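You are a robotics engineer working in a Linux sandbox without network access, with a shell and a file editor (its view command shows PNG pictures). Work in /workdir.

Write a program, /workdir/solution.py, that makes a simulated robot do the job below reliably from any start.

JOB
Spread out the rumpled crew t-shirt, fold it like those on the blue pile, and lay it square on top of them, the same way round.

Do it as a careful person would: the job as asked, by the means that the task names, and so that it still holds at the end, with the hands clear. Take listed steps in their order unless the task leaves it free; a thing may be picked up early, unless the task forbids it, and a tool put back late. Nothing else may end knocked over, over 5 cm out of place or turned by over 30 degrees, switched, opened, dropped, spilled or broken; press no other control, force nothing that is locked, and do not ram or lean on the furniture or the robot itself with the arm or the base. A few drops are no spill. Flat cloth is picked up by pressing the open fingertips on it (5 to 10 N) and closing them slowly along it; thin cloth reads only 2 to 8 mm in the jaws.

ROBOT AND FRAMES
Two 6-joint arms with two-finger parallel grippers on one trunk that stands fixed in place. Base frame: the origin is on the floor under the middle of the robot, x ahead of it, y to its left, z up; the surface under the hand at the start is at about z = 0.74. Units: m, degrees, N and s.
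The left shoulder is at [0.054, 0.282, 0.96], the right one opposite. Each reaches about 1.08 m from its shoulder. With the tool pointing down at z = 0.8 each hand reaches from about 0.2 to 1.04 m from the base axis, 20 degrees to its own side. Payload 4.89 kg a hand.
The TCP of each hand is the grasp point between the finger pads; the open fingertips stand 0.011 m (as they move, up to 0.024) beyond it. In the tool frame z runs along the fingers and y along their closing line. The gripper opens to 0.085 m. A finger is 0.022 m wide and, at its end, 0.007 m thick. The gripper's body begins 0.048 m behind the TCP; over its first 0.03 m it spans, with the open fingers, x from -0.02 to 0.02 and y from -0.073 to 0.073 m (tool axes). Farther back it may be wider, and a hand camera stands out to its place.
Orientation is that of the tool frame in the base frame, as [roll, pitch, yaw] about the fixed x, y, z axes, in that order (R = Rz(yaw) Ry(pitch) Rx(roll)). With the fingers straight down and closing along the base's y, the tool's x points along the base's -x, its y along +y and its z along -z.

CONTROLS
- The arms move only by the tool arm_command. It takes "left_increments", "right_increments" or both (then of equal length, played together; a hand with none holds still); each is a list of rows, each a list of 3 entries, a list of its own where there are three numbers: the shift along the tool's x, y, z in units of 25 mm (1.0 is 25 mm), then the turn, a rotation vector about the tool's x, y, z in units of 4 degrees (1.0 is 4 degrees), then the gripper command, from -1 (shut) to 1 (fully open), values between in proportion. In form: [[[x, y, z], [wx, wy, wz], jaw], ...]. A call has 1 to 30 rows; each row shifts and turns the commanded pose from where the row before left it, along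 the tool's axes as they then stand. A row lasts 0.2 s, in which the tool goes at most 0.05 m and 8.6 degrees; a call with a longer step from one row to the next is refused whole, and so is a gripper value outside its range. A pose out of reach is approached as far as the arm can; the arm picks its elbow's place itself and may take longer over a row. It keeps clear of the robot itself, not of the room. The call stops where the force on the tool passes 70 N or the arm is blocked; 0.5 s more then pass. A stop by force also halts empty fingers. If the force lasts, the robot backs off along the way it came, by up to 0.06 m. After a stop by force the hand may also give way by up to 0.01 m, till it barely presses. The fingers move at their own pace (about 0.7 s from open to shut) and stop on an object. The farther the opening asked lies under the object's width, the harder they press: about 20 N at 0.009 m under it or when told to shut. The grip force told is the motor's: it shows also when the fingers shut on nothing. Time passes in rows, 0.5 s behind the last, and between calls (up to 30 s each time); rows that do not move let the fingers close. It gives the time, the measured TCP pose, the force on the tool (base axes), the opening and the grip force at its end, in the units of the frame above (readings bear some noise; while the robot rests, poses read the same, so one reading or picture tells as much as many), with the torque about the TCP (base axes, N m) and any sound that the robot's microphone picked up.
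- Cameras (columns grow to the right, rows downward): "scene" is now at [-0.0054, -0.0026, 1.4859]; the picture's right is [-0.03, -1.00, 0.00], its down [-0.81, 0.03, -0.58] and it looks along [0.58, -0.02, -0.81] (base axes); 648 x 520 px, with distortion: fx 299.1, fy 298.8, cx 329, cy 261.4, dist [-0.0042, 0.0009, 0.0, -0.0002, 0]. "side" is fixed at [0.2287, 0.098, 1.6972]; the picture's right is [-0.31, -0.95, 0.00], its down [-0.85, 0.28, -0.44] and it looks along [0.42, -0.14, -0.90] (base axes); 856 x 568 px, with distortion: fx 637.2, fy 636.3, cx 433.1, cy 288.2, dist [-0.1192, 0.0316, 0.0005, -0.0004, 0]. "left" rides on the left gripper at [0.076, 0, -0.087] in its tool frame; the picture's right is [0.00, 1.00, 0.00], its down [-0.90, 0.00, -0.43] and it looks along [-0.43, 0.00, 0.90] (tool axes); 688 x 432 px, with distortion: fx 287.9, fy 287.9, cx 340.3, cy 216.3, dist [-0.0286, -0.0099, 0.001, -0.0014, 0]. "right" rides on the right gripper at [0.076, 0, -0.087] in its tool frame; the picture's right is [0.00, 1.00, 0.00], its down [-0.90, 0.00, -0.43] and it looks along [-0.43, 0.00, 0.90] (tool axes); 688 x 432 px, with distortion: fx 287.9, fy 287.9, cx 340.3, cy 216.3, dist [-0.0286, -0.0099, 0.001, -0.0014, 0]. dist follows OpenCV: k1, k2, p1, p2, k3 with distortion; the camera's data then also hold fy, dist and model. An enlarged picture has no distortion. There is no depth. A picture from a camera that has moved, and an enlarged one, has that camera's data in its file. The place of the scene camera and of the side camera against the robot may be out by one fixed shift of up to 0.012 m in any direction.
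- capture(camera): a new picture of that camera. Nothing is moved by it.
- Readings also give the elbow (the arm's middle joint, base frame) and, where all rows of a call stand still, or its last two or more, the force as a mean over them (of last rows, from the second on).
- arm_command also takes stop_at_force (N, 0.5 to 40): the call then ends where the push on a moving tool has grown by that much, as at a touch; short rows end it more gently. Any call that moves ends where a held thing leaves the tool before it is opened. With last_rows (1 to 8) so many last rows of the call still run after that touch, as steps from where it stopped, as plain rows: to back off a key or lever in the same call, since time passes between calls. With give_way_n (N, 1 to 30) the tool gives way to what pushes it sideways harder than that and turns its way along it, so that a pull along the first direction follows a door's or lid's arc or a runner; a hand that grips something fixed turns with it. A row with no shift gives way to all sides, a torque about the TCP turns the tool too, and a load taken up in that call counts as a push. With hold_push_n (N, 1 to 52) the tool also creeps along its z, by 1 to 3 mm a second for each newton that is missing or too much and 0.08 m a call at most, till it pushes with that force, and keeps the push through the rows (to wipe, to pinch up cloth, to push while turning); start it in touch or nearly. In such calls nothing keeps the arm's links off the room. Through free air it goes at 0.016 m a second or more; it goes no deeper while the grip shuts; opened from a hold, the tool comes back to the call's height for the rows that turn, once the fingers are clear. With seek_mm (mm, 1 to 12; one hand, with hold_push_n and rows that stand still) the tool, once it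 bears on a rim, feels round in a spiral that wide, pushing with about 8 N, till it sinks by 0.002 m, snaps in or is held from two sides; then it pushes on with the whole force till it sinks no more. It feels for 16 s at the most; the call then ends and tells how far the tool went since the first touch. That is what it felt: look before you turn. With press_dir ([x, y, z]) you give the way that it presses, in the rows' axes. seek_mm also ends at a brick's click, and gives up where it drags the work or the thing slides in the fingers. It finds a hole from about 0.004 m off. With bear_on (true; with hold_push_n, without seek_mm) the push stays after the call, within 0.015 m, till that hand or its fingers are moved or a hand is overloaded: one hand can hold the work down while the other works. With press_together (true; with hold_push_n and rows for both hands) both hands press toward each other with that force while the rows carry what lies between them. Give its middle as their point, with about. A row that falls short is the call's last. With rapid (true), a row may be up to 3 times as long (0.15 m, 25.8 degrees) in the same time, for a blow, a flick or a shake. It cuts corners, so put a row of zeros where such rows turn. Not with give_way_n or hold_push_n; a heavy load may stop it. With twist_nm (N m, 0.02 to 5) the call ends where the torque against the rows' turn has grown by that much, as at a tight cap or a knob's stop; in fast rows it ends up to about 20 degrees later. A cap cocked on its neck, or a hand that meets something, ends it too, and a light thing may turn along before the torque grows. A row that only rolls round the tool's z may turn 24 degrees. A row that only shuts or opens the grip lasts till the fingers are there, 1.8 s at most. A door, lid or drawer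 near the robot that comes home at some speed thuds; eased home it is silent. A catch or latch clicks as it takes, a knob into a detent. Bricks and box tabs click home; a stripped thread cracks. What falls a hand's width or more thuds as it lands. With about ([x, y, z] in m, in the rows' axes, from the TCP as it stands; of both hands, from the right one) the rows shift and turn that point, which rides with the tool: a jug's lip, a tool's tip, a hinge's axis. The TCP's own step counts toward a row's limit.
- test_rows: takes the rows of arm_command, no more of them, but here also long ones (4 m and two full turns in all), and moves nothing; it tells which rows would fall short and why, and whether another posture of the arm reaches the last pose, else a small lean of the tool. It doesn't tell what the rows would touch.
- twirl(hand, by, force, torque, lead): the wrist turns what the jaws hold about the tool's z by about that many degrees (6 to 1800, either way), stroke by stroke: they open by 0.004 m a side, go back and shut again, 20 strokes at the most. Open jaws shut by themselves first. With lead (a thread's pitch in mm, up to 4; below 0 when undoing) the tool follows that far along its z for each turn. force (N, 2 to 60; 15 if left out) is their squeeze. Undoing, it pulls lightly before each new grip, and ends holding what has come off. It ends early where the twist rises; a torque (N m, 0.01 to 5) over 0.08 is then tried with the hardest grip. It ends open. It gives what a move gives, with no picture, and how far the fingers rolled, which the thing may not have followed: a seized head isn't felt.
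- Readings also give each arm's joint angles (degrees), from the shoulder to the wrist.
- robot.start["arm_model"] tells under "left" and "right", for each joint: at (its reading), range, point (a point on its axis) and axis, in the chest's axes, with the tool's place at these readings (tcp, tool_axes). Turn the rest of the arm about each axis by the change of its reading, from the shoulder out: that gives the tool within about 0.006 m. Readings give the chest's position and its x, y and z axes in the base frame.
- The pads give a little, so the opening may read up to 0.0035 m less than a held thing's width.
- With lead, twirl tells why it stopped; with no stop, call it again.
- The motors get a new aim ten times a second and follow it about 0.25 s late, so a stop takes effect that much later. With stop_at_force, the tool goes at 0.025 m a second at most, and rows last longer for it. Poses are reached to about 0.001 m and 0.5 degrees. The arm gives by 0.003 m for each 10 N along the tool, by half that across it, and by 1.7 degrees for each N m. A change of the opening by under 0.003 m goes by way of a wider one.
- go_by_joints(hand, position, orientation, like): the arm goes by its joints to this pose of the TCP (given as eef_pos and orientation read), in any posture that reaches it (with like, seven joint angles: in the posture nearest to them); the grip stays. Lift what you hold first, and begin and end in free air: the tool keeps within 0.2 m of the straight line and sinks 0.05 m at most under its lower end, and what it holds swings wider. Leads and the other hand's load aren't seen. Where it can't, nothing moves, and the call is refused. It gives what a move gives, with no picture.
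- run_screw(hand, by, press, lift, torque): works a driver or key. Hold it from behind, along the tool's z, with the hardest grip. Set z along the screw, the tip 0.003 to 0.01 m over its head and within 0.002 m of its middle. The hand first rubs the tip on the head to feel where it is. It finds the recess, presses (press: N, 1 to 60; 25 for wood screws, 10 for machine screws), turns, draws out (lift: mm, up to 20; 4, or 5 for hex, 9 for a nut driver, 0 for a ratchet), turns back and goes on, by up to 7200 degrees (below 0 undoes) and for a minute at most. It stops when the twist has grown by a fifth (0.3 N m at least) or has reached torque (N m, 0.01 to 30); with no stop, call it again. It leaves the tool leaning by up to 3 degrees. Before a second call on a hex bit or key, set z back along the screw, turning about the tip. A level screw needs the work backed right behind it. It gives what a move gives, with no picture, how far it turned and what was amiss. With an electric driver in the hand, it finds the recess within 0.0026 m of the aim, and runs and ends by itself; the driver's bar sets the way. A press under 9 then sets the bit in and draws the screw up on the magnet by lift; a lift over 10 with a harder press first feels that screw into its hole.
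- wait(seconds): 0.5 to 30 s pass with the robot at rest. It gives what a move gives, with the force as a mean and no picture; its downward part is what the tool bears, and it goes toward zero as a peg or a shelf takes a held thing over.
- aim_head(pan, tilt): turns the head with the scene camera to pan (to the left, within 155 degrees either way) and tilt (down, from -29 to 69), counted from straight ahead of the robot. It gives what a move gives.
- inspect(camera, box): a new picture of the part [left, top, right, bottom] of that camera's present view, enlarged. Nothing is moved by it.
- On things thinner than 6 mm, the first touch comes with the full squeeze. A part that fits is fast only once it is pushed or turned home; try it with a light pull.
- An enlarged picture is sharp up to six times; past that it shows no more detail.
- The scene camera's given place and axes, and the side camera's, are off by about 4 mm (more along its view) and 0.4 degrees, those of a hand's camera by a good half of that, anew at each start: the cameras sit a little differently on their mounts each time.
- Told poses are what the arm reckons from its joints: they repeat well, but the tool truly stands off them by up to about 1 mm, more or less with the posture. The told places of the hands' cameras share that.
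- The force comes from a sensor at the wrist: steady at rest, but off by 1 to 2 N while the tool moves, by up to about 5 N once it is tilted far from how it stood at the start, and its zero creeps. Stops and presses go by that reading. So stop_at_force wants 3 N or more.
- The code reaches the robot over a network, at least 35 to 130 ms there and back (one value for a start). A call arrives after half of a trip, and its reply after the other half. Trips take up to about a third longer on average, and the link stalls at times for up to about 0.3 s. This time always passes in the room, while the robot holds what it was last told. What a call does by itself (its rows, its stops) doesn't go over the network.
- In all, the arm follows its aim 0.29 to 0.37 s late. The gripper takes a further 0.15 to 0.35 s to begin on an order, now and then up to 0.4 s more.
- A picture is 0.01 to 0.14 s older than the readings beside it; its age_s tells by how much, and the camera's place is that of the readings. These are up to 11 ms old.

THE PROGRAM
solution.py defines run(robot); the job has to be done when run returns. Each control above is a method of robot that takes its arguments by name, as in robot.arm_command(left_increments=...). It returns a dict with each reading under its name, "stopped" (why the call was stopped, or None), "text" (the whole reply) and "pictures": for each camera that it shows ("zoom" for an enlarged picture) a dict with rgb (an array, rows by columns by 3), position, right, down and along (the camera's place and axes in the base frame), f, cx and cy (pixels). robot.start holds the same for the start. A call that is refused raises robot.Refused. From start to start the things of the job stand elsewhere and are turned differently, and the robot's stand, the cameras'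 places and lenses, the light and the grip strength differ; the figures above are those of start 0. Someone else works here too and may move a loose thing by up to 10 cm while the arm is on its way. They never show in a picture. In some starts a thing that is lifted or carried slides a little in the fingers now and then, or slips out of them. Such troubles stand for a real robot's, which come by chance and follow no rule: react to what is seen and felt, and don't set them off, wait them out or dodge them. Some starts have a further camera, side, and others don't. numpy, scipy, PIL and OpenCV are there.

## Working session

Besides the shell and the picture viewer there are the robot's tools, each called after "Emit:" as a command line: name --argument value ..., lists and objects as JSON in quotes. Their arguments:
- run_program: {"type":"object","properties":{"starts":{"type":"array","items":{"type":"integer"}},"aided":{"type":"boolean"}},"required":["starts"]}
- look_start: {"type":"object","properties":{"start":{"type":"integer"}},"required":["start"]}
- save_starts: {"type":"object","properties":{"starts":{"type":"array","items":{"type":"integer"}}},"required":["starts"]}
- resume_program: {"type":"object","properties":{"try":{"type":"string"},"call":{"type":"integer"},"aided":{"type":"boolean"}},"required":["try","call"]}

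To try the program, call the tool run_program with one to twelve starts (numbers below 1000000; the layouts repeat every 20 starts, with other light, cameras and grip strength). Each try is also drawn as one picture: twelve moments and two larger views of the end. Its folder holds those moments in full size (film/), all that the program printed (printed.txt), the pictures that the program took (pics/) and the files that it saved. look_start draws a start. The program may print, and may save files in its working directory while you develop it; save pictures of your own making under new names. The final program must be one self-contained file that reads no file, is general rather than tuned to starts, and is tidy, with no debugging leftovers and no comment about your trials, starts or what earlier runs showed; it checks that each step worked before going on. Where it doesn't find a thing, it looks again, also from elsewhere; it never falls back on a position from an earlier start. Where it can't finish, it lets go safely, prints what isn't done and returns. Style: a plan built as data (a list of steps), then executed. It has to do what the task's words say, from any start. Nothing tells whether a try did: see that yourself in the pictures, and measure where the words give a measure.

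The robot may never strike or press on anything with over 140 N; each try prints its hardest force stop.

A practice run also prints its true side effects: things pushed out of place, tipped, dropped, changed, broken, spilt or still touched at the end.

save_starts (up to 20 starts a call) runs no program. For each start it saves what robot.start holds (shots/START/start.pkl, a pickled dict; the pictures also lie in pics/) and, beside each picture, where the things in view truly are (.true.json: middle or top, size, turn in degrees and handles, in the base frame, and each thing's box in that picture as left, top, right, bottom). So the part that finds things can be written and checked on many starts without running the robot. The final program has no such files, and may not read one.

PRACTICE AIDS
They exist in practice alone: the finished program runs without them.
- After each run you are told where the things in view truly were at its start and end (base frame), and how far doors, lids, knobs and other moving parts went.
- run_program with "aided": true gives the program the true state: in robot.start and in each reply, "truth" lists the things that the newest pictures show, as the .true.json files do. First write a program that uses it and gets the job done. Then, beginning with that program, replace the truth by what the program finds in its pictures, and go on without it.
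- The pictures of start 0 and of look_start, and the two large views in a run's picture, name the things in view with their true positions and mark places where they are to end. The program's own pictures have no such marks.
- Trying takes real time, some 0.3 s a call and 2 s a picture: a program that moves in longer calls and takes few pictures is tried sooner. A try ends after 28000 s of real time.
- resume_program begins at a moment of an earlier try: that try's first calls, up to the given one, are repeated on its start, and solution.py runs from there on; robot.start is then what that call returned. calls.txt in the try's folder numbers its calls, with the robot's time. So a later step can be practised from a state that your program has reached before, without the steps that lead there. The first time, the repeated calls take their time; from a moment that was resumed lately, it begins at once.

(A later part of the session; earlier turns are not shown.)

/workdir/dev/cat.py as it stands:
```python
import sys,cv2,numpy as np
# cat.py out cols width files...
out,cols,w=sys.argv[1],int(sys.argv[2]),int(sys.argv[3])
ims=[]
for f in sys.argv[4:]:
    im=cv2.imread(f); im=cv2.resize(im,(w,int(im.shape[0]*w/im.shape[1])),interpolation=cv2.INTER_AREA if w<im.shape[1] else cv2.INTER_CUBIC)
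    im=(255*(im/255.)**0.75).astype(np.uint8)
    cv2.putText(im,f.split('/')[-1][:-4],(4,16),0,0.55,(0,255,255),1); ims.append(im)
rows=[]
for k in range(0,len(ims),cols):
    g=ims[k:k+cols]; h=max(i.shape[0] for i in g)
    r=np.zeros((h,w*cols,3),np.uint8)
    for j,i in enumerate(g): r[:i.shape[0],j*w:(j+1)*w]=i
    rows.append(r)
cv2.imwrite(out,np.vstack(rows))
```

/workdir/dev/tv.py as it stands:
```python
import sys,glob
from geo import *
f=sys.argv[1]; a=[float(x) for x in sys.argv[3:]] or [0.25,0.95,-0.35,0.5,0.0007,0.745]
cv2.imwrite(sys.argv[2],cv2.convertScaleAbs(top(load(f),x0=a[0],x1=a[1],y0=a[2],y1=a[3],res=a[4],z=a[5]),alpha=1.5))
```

View /workdir/v/a.png

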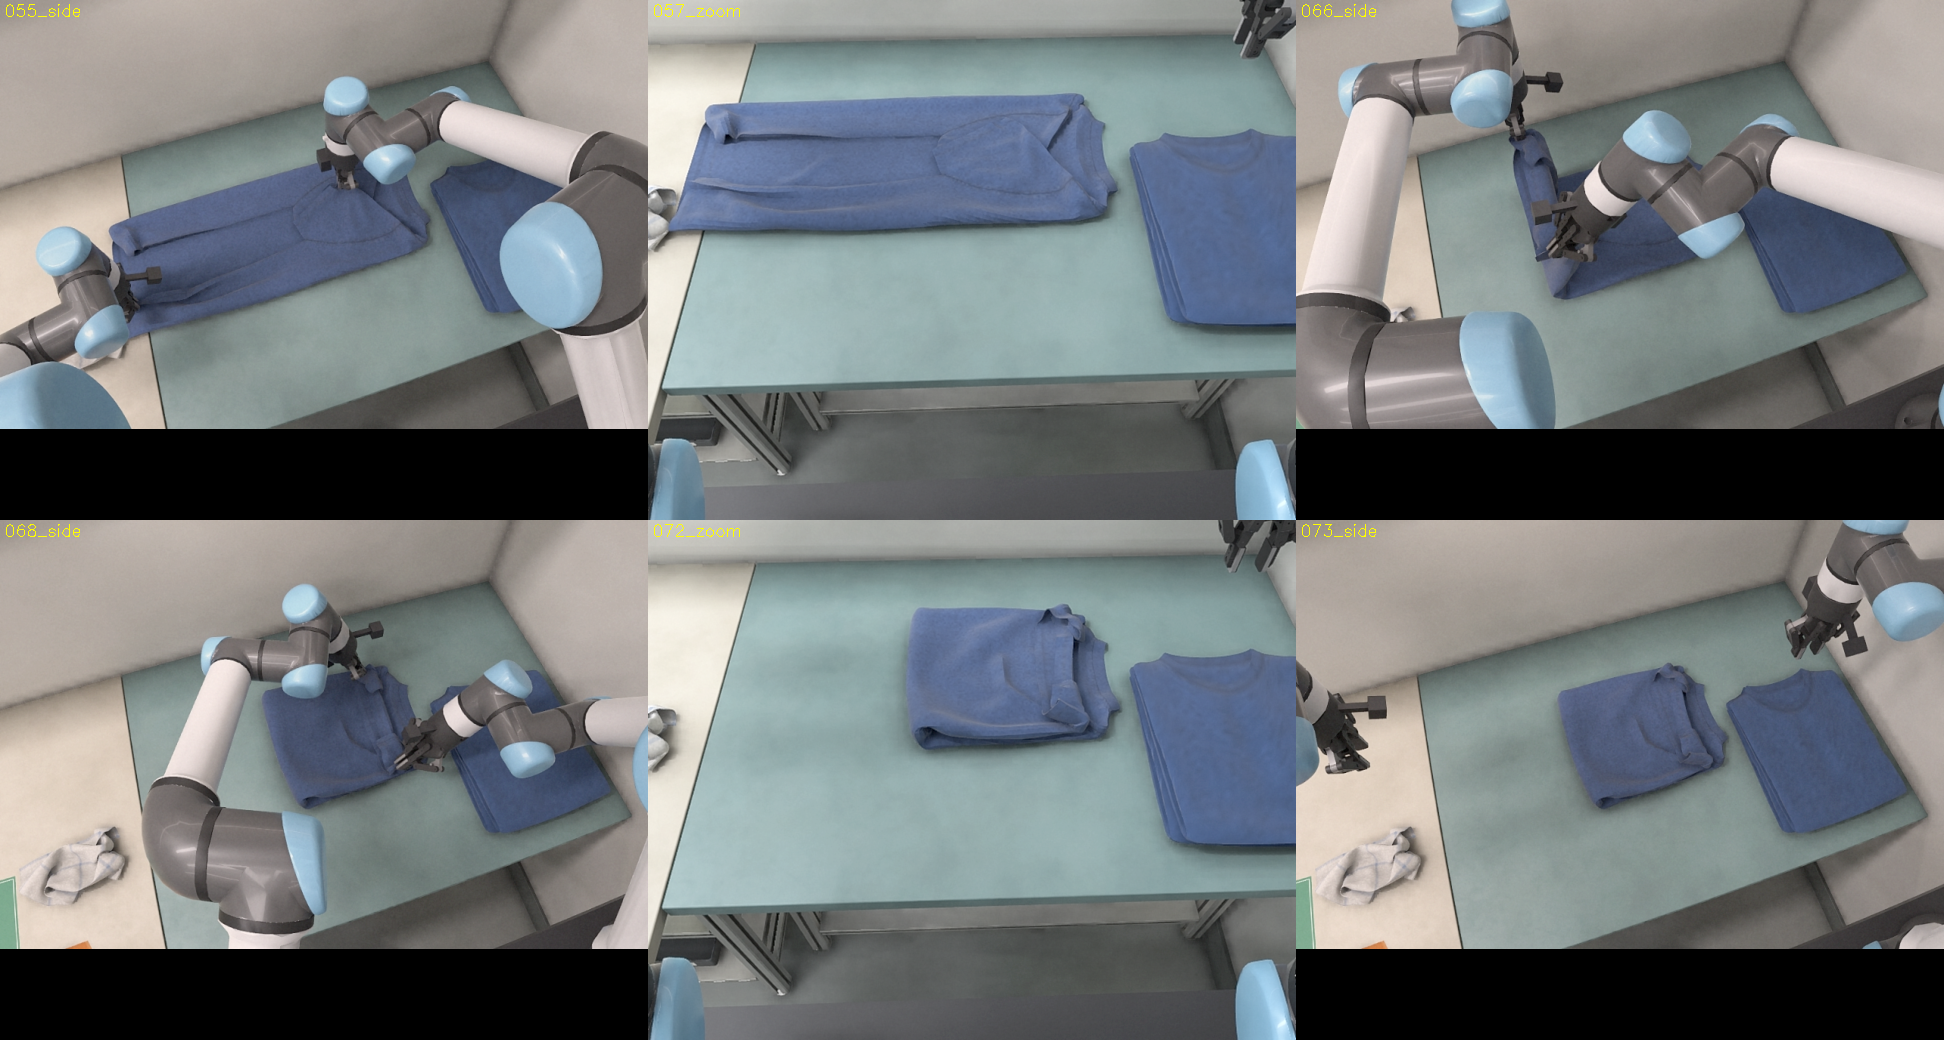

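```bash
cd /workdir/dev; python3 tv.py ../runs/008_start0/pics/057_zoom.png ../v/b.png 0.48 0.9 -0.32 0.48 0.0007 0.75;  python3 tv.py ../runs/008_start0/pics/072_zoom.png ../v/c.png 0.48 0.9 -0.32 0.48 0.0007 0.75; python3 -c "
import cv2,numpy as np
cv2.imwrite('../v/b.png',np.vstack([cv2.imread('../v/b.png'),cv2.imread('../v/c.png')]))"; tail -8 ../runs/008_start0/calls.txt; grep truth ../runs/008_start0/printed.txt | head -2
```

```text
47 100.3 s arm_command
48 100.3 s capture
49 103.5 s arm_command
50 103.5 s capture
51 105.7 s arm_command
52 109.8 s arm_command
53 109.8 s inspect
54 109.9 s capture
   truth {'centre': [0.676, 0.072, 0.747], 'corners': [[0.54, 0.434, 0.754], [0.549, -0.212, 0.755], [0.814, -0.215, 0.754], [0.795, 0.437, 0.749]], 'top_z': 0.781, 'own_corners': [[0.602, 0.426, 0.767], [0.717, 0.392, 0.745], [0.62, -0.101, 0.746], [0.742, -0.101, 0.755]], 'lies_open': 0.54, 'neck': [0.676, -0.238, 0.742]}
   truth {'centre': [0.676, 0.072, 0.747], 'corners': [[0.538, 0.433, 0.754], [0.549, -0.212, 0.755], [0.813, -0.214, 0.754], [0.795, 0.437, 0.749]], 'top_z': 0.78, 'own_corners': [[0.635, 0.42, 0.749], [0.718, 0.393, 0.745], [0.62, -0.101, 0.746], [0.746, -0.101, 0.754]], 'lies_open': 0.54, 'neck': [0.676, -0.238, 0.742]}
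```

View /workdir/v/b.png

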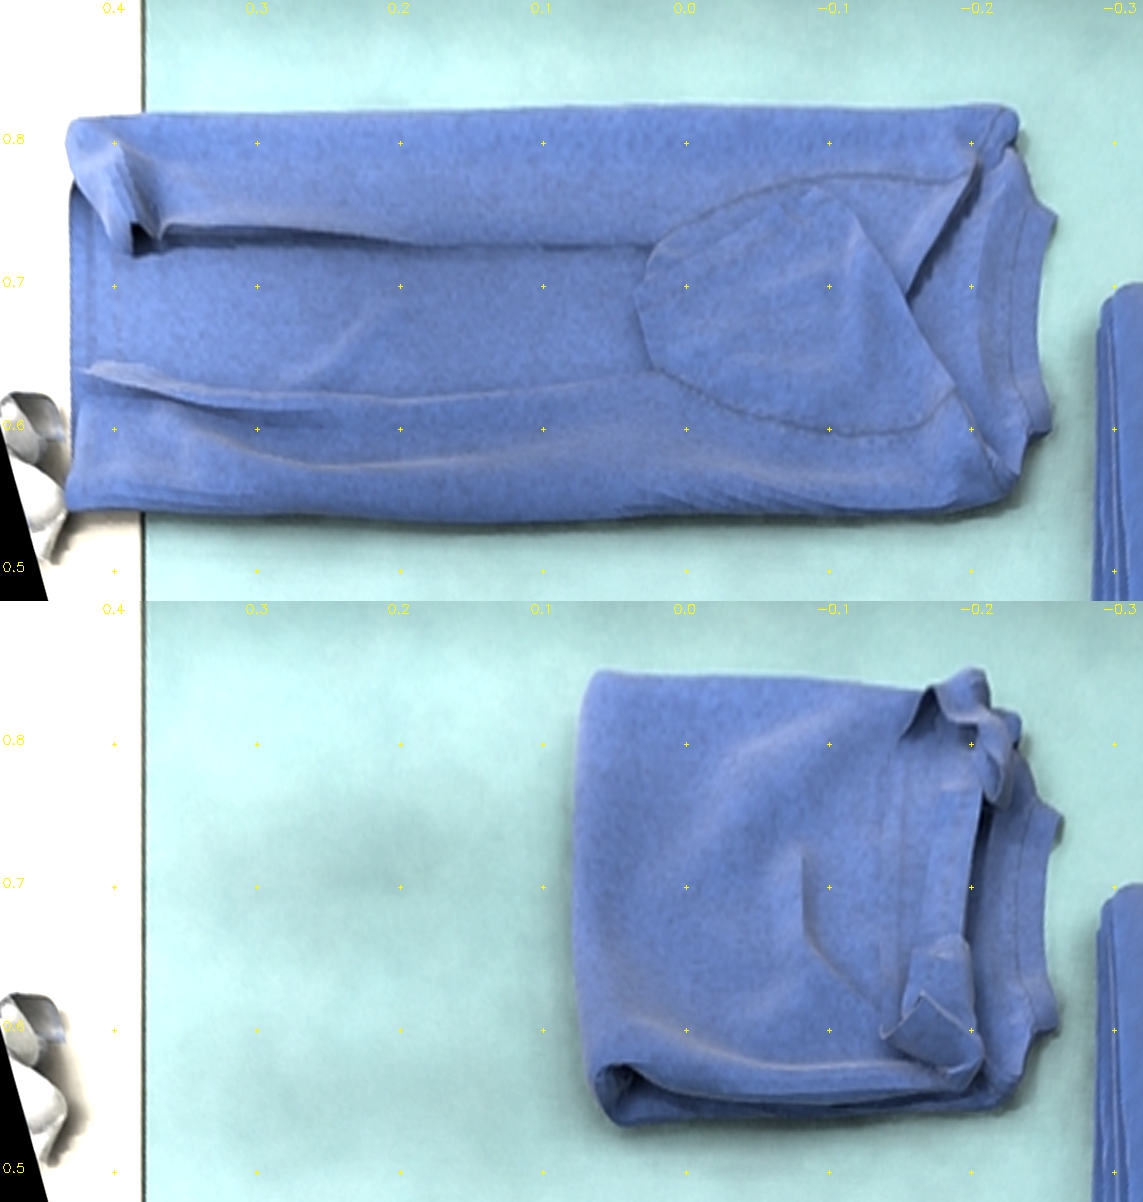

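```bash
cd /workdir; ls; ls dev; cat dev/lib.py; cat dev/e6.py; cat dev/mk.sh dev/last.sh
```

```text
dev
pics
runs
shots
solution.py
start0
v
cat.py
e1.py
e2.py
e3.py
e4.py
e5.py
e6.py
geo.py
kin.py
last.sh
lib.py
mk.sh
mont.py
tv.py
import time, pickle
import numpy as np, cv2
from scipy.spatial.transform import Rotation as Rot
np.set_printoptions(precision=3, suppress=True, linewidth=200)
DOWN = np.diag([-1.0, 1.0, -1.0])
H = ('left', 'right')
def rz(a): return Rot.from_euler('z', a, degrees=True).as_matrix()
def ry(a): return Rot.from_euler('y', a, degrees=True).as_matrix()
def rx(a): return Rot.from_euler('x', a, degrees=True).as_matrix()
def down(yaw=0): return rz(yaw) @ DOWN
def jaw_of(w): return float(np.clip(2*w/0.085-1, -1, 1))
class Bot:
    def __init__(s, robot):
        s.r = robot; s.st = robot.start; s.t0=time.time()
        s.jaw = {h: (-1.0 if s.st[h+'_finger_force']>3 or s.st[h+'_grip_width']<0.012 else jaw_of(s.st[h+'_grip_width'])) for h in H}
        s.log=[]
    def pos(s, h): return np.array(s.st[h+'_eef_pos'], float)
    def rot(s, h): return Rot.from_euler('xyz', s.st[h+'_orientation'], degrees=True).as_matrix()
    def show(s, tag=''):
        st=s.st
        print(f"[{st['clock']:.1f}|{time.time()-s.t0:.0f}s] {tag}", *[f"{h[0].upper()} p={s.pos(h)} F={np.array(st[h+'_contact_force'])} w={st[h+'_grip_width']*1000:.1f} g={st[h+'_finger_force']}" for h in H], st['stopped'] or '', *[f'!!{k[:5]} {v}' for k,v in st.items() if 'out of reach' in k], flush=True)
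    def truth(s, rep=None):
        t=(rep or s.st).get('truth') or []
        if isinstance(t,dict): t=t['things']
        for th in t:
            if th['name']=='blue t-shirt': return th
    def rows(s, h, poses):
        p, R = s.pos(h), s.rot(h); out=[]
        for q, Q, j in poses:
            out.append([list(map(float,R.T@(q-p)/0.025)), list(map(float,Rot.from_matrix(R.T@Q).as_rotvec(degrees=True)/4)), float(j)])
            p, R = q, Q
        return out
    def play(s, tracks, tag='', **kw):
        n=len(next(iter(tracks.values())))
        for k in range(0,n,30):
            s.st=s.r.arm_command(**{h+'_increments': s.rows(h,t[k:k+30]) for h,t in tracks.items()}, **kw)
            for h,t in tracks.items(): s.jaw[h]=t[min(k+29,n-1)][2]
            s.show(tag)
            if s.st['stopped'] or any('out of reach' in k for k in s.st):
                s.snap('side'); raise SystemError('short')
        return s.st
    def track(s, ways, step=0.04, turn=7.5):
        """ways: {hand: [(p,R,jaw,[n]),...]}"""
        cur={h:(s.pos(h),s.rot(h),s.jaw[h]) for h in ways}; tr={h:[] for h in ways}
        for i in range(len(next(iter(ways.values())))):
            n=1; goal={}
            for h in ways:
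                w=list(ways[h][i])+[None]*3
                p,R,j=cur[h]
                q=p if w[0] is None else np.array(w[0],float); Q=R if w[1] is None else w[1]; k=j if w[2] is None else w[2]
                rv=Rot.from_matrix(R.T@Q).as_rotvec()
                n=max(n,int(np.ceil(np.linalg.norm(q-p)/step)),int(np.ceil(np.degrees(np.linalg.norm(rv))/turn)),w[3] or 1)
                goal[h]=(q,Q,k,rv)
            for h in ways:
                p,R,j=cur[h]; q,Q,k,rv=goal[h]
                for a in np.arange(1,n+1)/n:
                    tr[h].append((p+a*(q-p),R@Rot.from_rotvec(a*rv).as_matrix(),j+a*(k-j)))
                cur[h]=(q,Q,k)
        return tr
    def go(s, tag='', step=0.04, left=None, right=None, **kw):
        ways={h:w for h,w in (('left',left),('right',right)) if w}
        return s.play(s.track(ways,step),tag,**kw)
    def snap(s, cam='scene', box=None):
        rep=s.r.inspect(camera=cam,box=box) if box else s.r.capture(camera=cam)
        t=s.truth(rep)
        if t: print('   truth',{k:v for k,v in t.items() if k not in('name','box')})
        return rep['pictures']['zoom' if box else cam]

def tool(close, lean=0.0):
    """close: heading (deg) of the tool's y; lean: fingers tilt toward heading close-90 (away from the camera side)."""
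    return rz(close-90) @ ry(-lean) @ DOWN
def V(x,y,z=0): return np.array([x,y,z],float)
UP=V(0,0,1)
def pinch(b, G, w=0.045, push=6, zt=0.74, pre=None, nclose=3):
    ways={}
    for h,(p,R) in G.items():
        tip=V(p[0],p[1],zt); ax=R[:,2]
        ways[h]=[(tip-ax*0.09,R,jaw_of(w)),(tip-ax*0.034,)]
    b.go('above',**ways)
    b.go('press',**{h:[(None,None,None,6)] for h in G},hold_push_n=push)
    b.go('close',**{h:[(None,None,-1,nclose),(None,None,-1,1)] for h in G},hold_push_n=push)
def look(b):
    return b.snap('scene',[170,150,490,400])
def line(c, yaw, half):
    d=rz(yaw)@V(0,1,0)
    return np.array(c,float)+half*d, np.array(c,float)-half*d
def check(b, tr):
    n=len(next(iter(tr.values())))
    k=max(1,int(np.ceil(n/30)))
    t={h+'_increments':b.rows(h,v[k-1::k]) for h,v in tr.items()}
    print('   test:',b.r.test_rows(**t)['text'][:600])
def lean_to(R, heading, a):
    """tilt the fingers toward a heading by a degrees"""
    ax=rz(heading)@V(0,-1,0)
    return Rot.from_rotvec(ax*np.radians(a)).as_matrix()@R
def probe(b, name, L, R):
    t={'left_increments':b.rows('left',[(p,Q,0) for p,Q in L]),'right_increments':b.rows('right',[(p,Q,0) for p,Q in R])}
    try: txt=b.r.test_rows(**t)['text']
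    except b.r.Refused as e: txt='REFUSED '+str(e)
    print(name,'->',txt[:420]); return txt
def arc(p0,p1,h,n,z1=None):
    p0=np.array(p0,float); p1=np.array(p1,float); out=[]
    for t in np.arange(1,n+1)/n:
        s=0.5*(t+0.5-0.5*np.cos(np.pi*t))
        out.append(p0+s*(p1-p0)+UP*h*np.sin(np.pi*t))
    return out
PARK={'left':V(0.66,0.42,1.02),'right':V(0.62,-0.36,1.02)}
def run(robot):
    b=Bot(robot); b.show('start')
    T=tool(180,0)
    pinch(b,{'left':(V(0.458,0.405),T),'right':(V(0.326,-0.09),T)},w=0.04,nclose=1)
    l=arc(b.pos('left'),V(0.605,0.405,0.778),0.055,12); r=arc(b.pos('right'),V(0.742,-0.09,0.78),0.15,12)
    b.go('fold',left=[(p,) for p in l],right=[(p,) for p in r],step=0.035)
    b.snap('side')
    b.go('open',**{h:[(None,None,jaw_of(.022),1),(b.pos(h)+[0.025,0,0.008],),(b.pos(h)+[0.025,0,0.1],),(PARK[h],)] for h in H})
    look(b)
    # hem
    RL=tool(180,0); RR=tool(0,-35)
    b.go('pre',left=[(V(0.81,0.41,0.86),RL)],right=[(V(0.55,-0.1,0.9),tool(90,0)),(V(0.55,0.2,0.88),tool(10,-20)),(V(0.55,0.33,0.85),RR)])
    pinch(b,{'left':(V(0.812,0.412),RL),'right':(V(0.552,0.412),RR)},w=0.05,nclose=1)
    n=12
    l=arc(b.pos('left'),V(0.805,-0.15,0.785),0.2,n); r=arc(b.pos('right'),V(0.56,-0.165,0.785),0.2,n)
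    W=dict(left=[(p,tool(180,-25*max(0,(i-5)/6))) for i,p in enumerate(l)],right=[(p,) for p in r])
    b.go('hem1',**{h:w[:6] for h,w in W.items()},step=0.035); b.snap('side')
    b.go('hem2',**{h:w[6:] for h,w in W.items()},step=0.035); b.snap('side')
    b.go('open',**{h:[(None,None,jaw_of(.03),1),(b.pos(h)+[0,-0.02,0.02],),(b.pos(h)+[0,-0.02,0.1],)] for h in H})
    b.go('park',left=[(V(0.8,0.1,0.95),tool(180,0)),(PARK['left'],)],right=[(V(0.58,-0.25,0.95),tool(45,0)),(PARK['right'],tool(90,0))])
    look(b); b.snap('side')
#!/bin/bash
cat /workdir/dev/lib.py /workdir/dev/$1 > /workdir/solution.py
#!/bin/bash
# last.sh [dir] [n]
cd /workdir; D=${1:-$(ls -d runs/* | tail -1)}; N=${2:-6}
grep -v "^   truth" $D/printed.txt | cut -c1-330
python3 dev/cat.py v/a.png 3 648 $(ls $D/pics/*.png | tail -$N)
```

```bash
cd /workdir; cat dev/e3.py dev/e4.py; cat dev/geo.py; ls tries 2>/dev/null; ls -d */ | head -30
```

```text
def run(robot):
    b=Bot(robot); b.show('start')
    c=np.array(b.truth()['own_corners'])
    # step 1
    L=c[1]+[-0.008,-0.02,0]; R=c[0]+[-0.012,0.012,0]
    RL,RR=tool(0+5),tool(180+5)
    b.go('turn',left=[(L*[1,1,0]+UP*0.9,RL,jaw_of(.045))],right=[(R*[1,1,0]+UP*0.9,RR,jaw_of(.045))])
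    pinch(b,{'left':(L,RL),'right':(R,RR)})
    b.go('lift',left=[(b.pos('left')+[0,0,.06],)],right=[(b.pos('right')+[0,0,.06],)],step=0.02)
    b.snap('left'); b.snap('right')
    RL,RR=tool(0),tool(180); yc=0.05; d=0.205
    def both(pts,**k): b.go(left=[(V(x,yc+d,z),RL) for x,z in pts],right=[(V(x,yc-d,z),RR) for x,z in pts],**k)
    both([(0.6,1.1),(0.42,1.42)],tag='up',step=0.045)
    b.snap('scene')
    both([(0.27,1.42),(0.27,1.1),(0.36,0.87)],tag='dn',step=0.045)
    both([(0.5,0.80),(0.93,0.79),(0.95,0.772)],tag='drag',step=0.04)
    b.snap('scene')
    b.go('open',left=[(None,None,jaw_of(.03),2),(V(0.95,yc+d,0.85),),(V(0.7,0.35,1.0),)],right=[(None,None,jaw_of(.03),2),(V(0.95,yc-d,0.85),),(V(0.6,-0.35,1.0),)])
    look(b); b.snap('side')
def run(robot):
    b=Bot(robot); b.show('start')
    b.go('away',left=[(V(0.9,0.25,0.87),),(V(0.75,0.42,0.9),tool(90,20),jaw_of(.04))],right=[(V(0.85,-0.15,0.87),),(V(0.4,0.1,0.87),tool(90,0),jaw_of(.04))])
    L=V(0.95,0.188); R=V(0.358,0.203)
    pinch(b,{'right':(R,tool(90,0))},w=0.04,nclose=1)
    b.go('aside',right=[(b.pos('right')+[0.01,0,.05],),(V(0.42,0.05,0.84),tool(105,0))],step=0.03)
    b.snap('right')
    pinch(b,{'left':(L,tool(90,20))},w=0.04,nclose=1)
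    b.go('lift',left=[(b.pos('left')+[-0.01,0,.06],)],step=0.02)
    b.snap('left'); b.snap('side')
    half=0.303
    def path(pts):
        W={'left':[],'right':[]}
        for c,yaw,lean in pts:
            l,r=line(c,yaw,half); W['left'].append((l,tool(180+yaw,lean))); W['right'].append((r,tool(180+yaw,0)))
        return W
    W=path([(V(0.62,0.1,0.92),-62,15),(V(0.55,0.08,1.02),-40,10),(V(0.48,0.08,1.12),-20,5),(V(0.42,0.09,1.24),0,0),(V(0.29,0.09,1.24),0,0)])
    b.go('turn',**W)
    b.snap('scene'); b.snap('side')
    W=path([(V(0.29,0.09,1.15),0,0),(V(0.40,0.09,1.12),0,0),(V(0.74,0.09,0.81),0,0),(V(0.81,0.09,0.775),0,0)])
    b.go('lay',**W,step=0.03)
    b.snap('side')
    b.go('open',**{h:[(None,None,jaw_of(.025),1),(b.pos(h)+[0.02,0,0.03],),(b.pos(h)+[0.0,0,0.12],),(V(0.68,0.4*(1 if h=='left' else -1),1.02),)] for h in H})
    look(b); b.snap('side')
import numpy as np, cv2, json, pickle
def project(cam,P):
    P=np.asarray(P,float)
    d=P-np.asarray(cam['position'])
    z=d@np.asarray(cam['along']); x=d@np.asarray(cam['right'])/z; y=d@np.asarray(cam['down'])/z
    k=cam.get('dist')
    if k is not None:
        k1,k2,p1,p2,k3=k; r2=x*x+y*y; s=1+k1*r2+k2*r2*r2+k3*r2**3
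        x,y=x*s+2*p1*x*y+p2*(r2+2*x*x), y*s+p1*(r2+2*y*y)+2*p2*x*y
    return np.stack([cam['f']*x+cam['cx'],cam.get('fy',cam['f'])*y+cam['cy']],-1)
def ray(cam,uv):
    K=np.array([[cam['f'],0,cam['cx']],[0,cam.get('fy',cam['f']),cam['cy']],[0,0,1.]])
    k=cam.get('dist'); k=np.zeros(5) if k is None else np.asarray(k,float)
    n=cv2.undistortPoints(np.asarray(uv,float).reshape(-1,1,2),K,k).reshape(-1,2)
    return n[:,:1]*np.asarray(cam['right'])+n[:,1:]*np.asarray(cam['down'])+np.asarray(cam['along'])
def back(cam,uv,z):
    r=ray(cam,uv); p=np.asarray(cam['position'])
    return p+r*((z-p[2])/r[:,2:])
def top(cam,z=0.745,x0=0.15,x1=1.15,y0=-0.75,y1=0.65,res=0.001,grid=True):
    xs=np.arange(x1,x0,-res); ys=np.arange(y1,y0,-res)
    X,Y=np.meshgrid(xs,ys,indexing='ij')
    uv=project(cam,np.stack([X,Y,np.full_like(X,z)],-1)).astype(np.float32)
    im=cv2.remap(cam['rgb'],uv[...,0],uv[...,1],cv2.INTER_CUBIC)[:,:,::-1].copy()
    if grid:
        for x in np.arange(np.ceil(x0*10)/10,x1,0.1):
            r=int(round((x1-x)/res)); cv2.putText(im,f'{x:.1f}',(2,r),0,0.45,(0,255,255),1)
            for y in np.arange(np.ceil(y0*10)/10,y1,0.1):
                c=int(round((y1-y)/res)); cv2.drawMarker(im,(c,r),(0,255,255),cv2.MARKER_CROSS,5,1)
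        for y in np.arange(np.ceil(y0*10)/10,y1,0.1):
            cv2.putText(im,f'{y:.1f}',(int((y1-y)/res)-12,12),0,0.45,(0,255,255),1)
    return im
def load(path):
    c=json.load(open(path[:-4]+'.json')); c['rgb']=cv2.imread(path)[:,:,::-1].copy(); return c
def start(i): return pickle.load(open(f'/workdir/shots/{i}/start.pkl','rb'))
dev/
pics/
runs/
shots/
start0/
v/
```

```bash
cd /workdir; ls runs; cat runs/008_start0/calls.txt | cut -c1-150 | tail -30; cat dev/kin.py; ls runs/008_start0/pics runs/008_start0/film; cat shots/0/pics/*scene.true.json
```

```text
002_start0
003_start0
004_start0
004_start4
005_start0
006_start0
007_start0
008_start0
25 53.3 s arm_command
26 53.4 s capture
27 53.5 s capture
28 59.0 s arm_command
29 59.0 s capture
30 59.1 s capture
31 65.2 s arm_command
32 65.3 s capture
33 68.9 s arm_command
34 68.9 s inspect
35 69.0 s capture
36 72.7 s arm_command
37 74.6 s arm_command
38 76.4 s arm_command
39 81.9 s arm_command
40 81.9 s capture
41 86.1 s arm_command
42 86.1 s inspect
43 89.5 s arm_command
44 93.2 s arm_command
45 95.1 s arm_command
46 97.0 s arm_command
47 100.3 s arm_command
48 100.3 s capture
49 103.5 s arm_command
50 103.5 s capture
51 105.7 s arm_command
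52 109.8 s arm_command
53 109.8 s inspect
54 109.9 s capture
import numpy as np, pickle
from scipy.spatial.transform import Rotation as Rot
from scipy.optimize import least_squares
AM=pickle.load(open('/workdir/shots/0/start.pkl','rb'))['arm_model']
C=np.array([0,0,0.96])
def fk(h,q):
    m=AM[h]; R=np.eye(3); t=np.zeros(3); pts=[]
    for i in range(7):
        p=np.array(m['point'][i]); a=np.array(m['axis'][i])
        pts.append(R@p+t+C)
        if i==2: continue
        Q=Rot.from_rotvec(a/np.linalg.norm(a)*np.radians(q[i]-m['at'][i])).as_matrix()
        t=R@(p-Q@p)+t; R=R@Q
    return R@np.array(m['tcp'])+t+C, R@np.array(m['tool_axes']).T, np.array(pts)
def ik(h,p,R,q0=None):
    m=AM[h]; q0=np.array(m['at'] if q0 is None else q0,float); rg=np.array(m['range'],float); rg[2]=[-1,1]
    def f(q):
        a,B,_=fk(h,q); return np.r_[(a-p)*10,Rot.from_matrix(B@R.T).as_rotvec()]
    r=least_squares(f,np.clip(q0,rg[:,0]+1e-3,rg[:,1]-1e-3),bounds=(rg[:,0],rg[:,1]),x_scale=50)
    return r.x,np.linalg.norm(r.fun[:3])/10,np.degrees(np.linalg.norm(r.fun[3:]))
if __name__=='__main__':
    from lib import *
    for h,p,R in [('right',[0.36,-0.52,0.82],down()),('right',[0.66,-0.54,0.82],down()),('right',[0.5,-0.52,1.15],down()),('right',[0.36,-0.54,1.15],down()),('right',[0.36,-0.54,1.15],rx(-25)@down()),('right',[0.66,-0.54,.82],rx(-25)@down()),('left',[0.66,-0.29,0.82],down()),('left',[0.72,-0.32,1.15],rx(-30)@down())]:
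        q,e,a=ik(h,np.array(p),R); print(h,p,q,round(e,4),round(a,1)); print(fk(h,q)[2][[1,3,4,5,6]].round(3).tolist())
runs/008_start0/film:
00_31s.png
01_36s.png
02_42s.png
03_53s.png
04_59s.png
05_65s.png
06_73s.png
07_82s.png
08_89s.png
09_100s.png
10_106s.png
11_110s.png

runs/008_start0/pics:
048_side.json
048_side.png
055_side.json
055_side.png
057_zoom.json
057_zoom.png
066_side.json
066_side.png
068_side.json
068_side.png
072_zoom.json
072_zoom.png
073_side.json
073_side.png
{"time_s": 0.0, "things": [{"name": "blue t-shirt", "centre": [0.482, 0.02, 0.754], "corners": [[0.343, 0.274, 0.746], [0.331, -0.188, 0.75], [0.741, -0.165, 0.751], [0.7, 0.238, 0.765]], "top_z": 0.819, "own_corners": [[0.736, -0.156, 0.746], [0.694, 0.237, 0.741], [0.343, 0.274, 0.746], [0.363, -0.187, 0.745]], "lies_open": 0.44, "neck": [0.363, 0.033, 0.776], "box": [220, 208, 404, 323]}, {"name": "folded blue t-shirt", "centre": [0.532, -0.419, 0.769], "size": [0.286, 0.372, 0.02], "yaw": -89.0, "tilt": 0, "foot_top_z": [0.76, 0.779], "box": [410, 210, 536, 306]}, {"name": "folded blue t-shirt", "centre": [0.549, -0.414, 0.749], "size": [0.286, 0.372, 0.02], "yaw": -91.0, "tilt": 0, "foot_top_z": [0.736, 0.762], "box": [408, 219, 527, 308]}, {"name": "white wiping cloth", "centre": [0.554, 0.527, 0.758], "corners": [[0.503, 0.613, 0.75], [0.524, 0.435, 0.755], [0.617, 0.446, 0.747], [0.59, 0.657, 0.741]], "top_z": 0.795, "own_corners": [[0.595, 0.443, 0.741], [0.518, 0.48, 0.741], [0.507, 0.527, 0.741], [0.59, 0.657, 0.741]], "lies_open": 0.3, "box": [107, 238, 184, 277]}]}
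```

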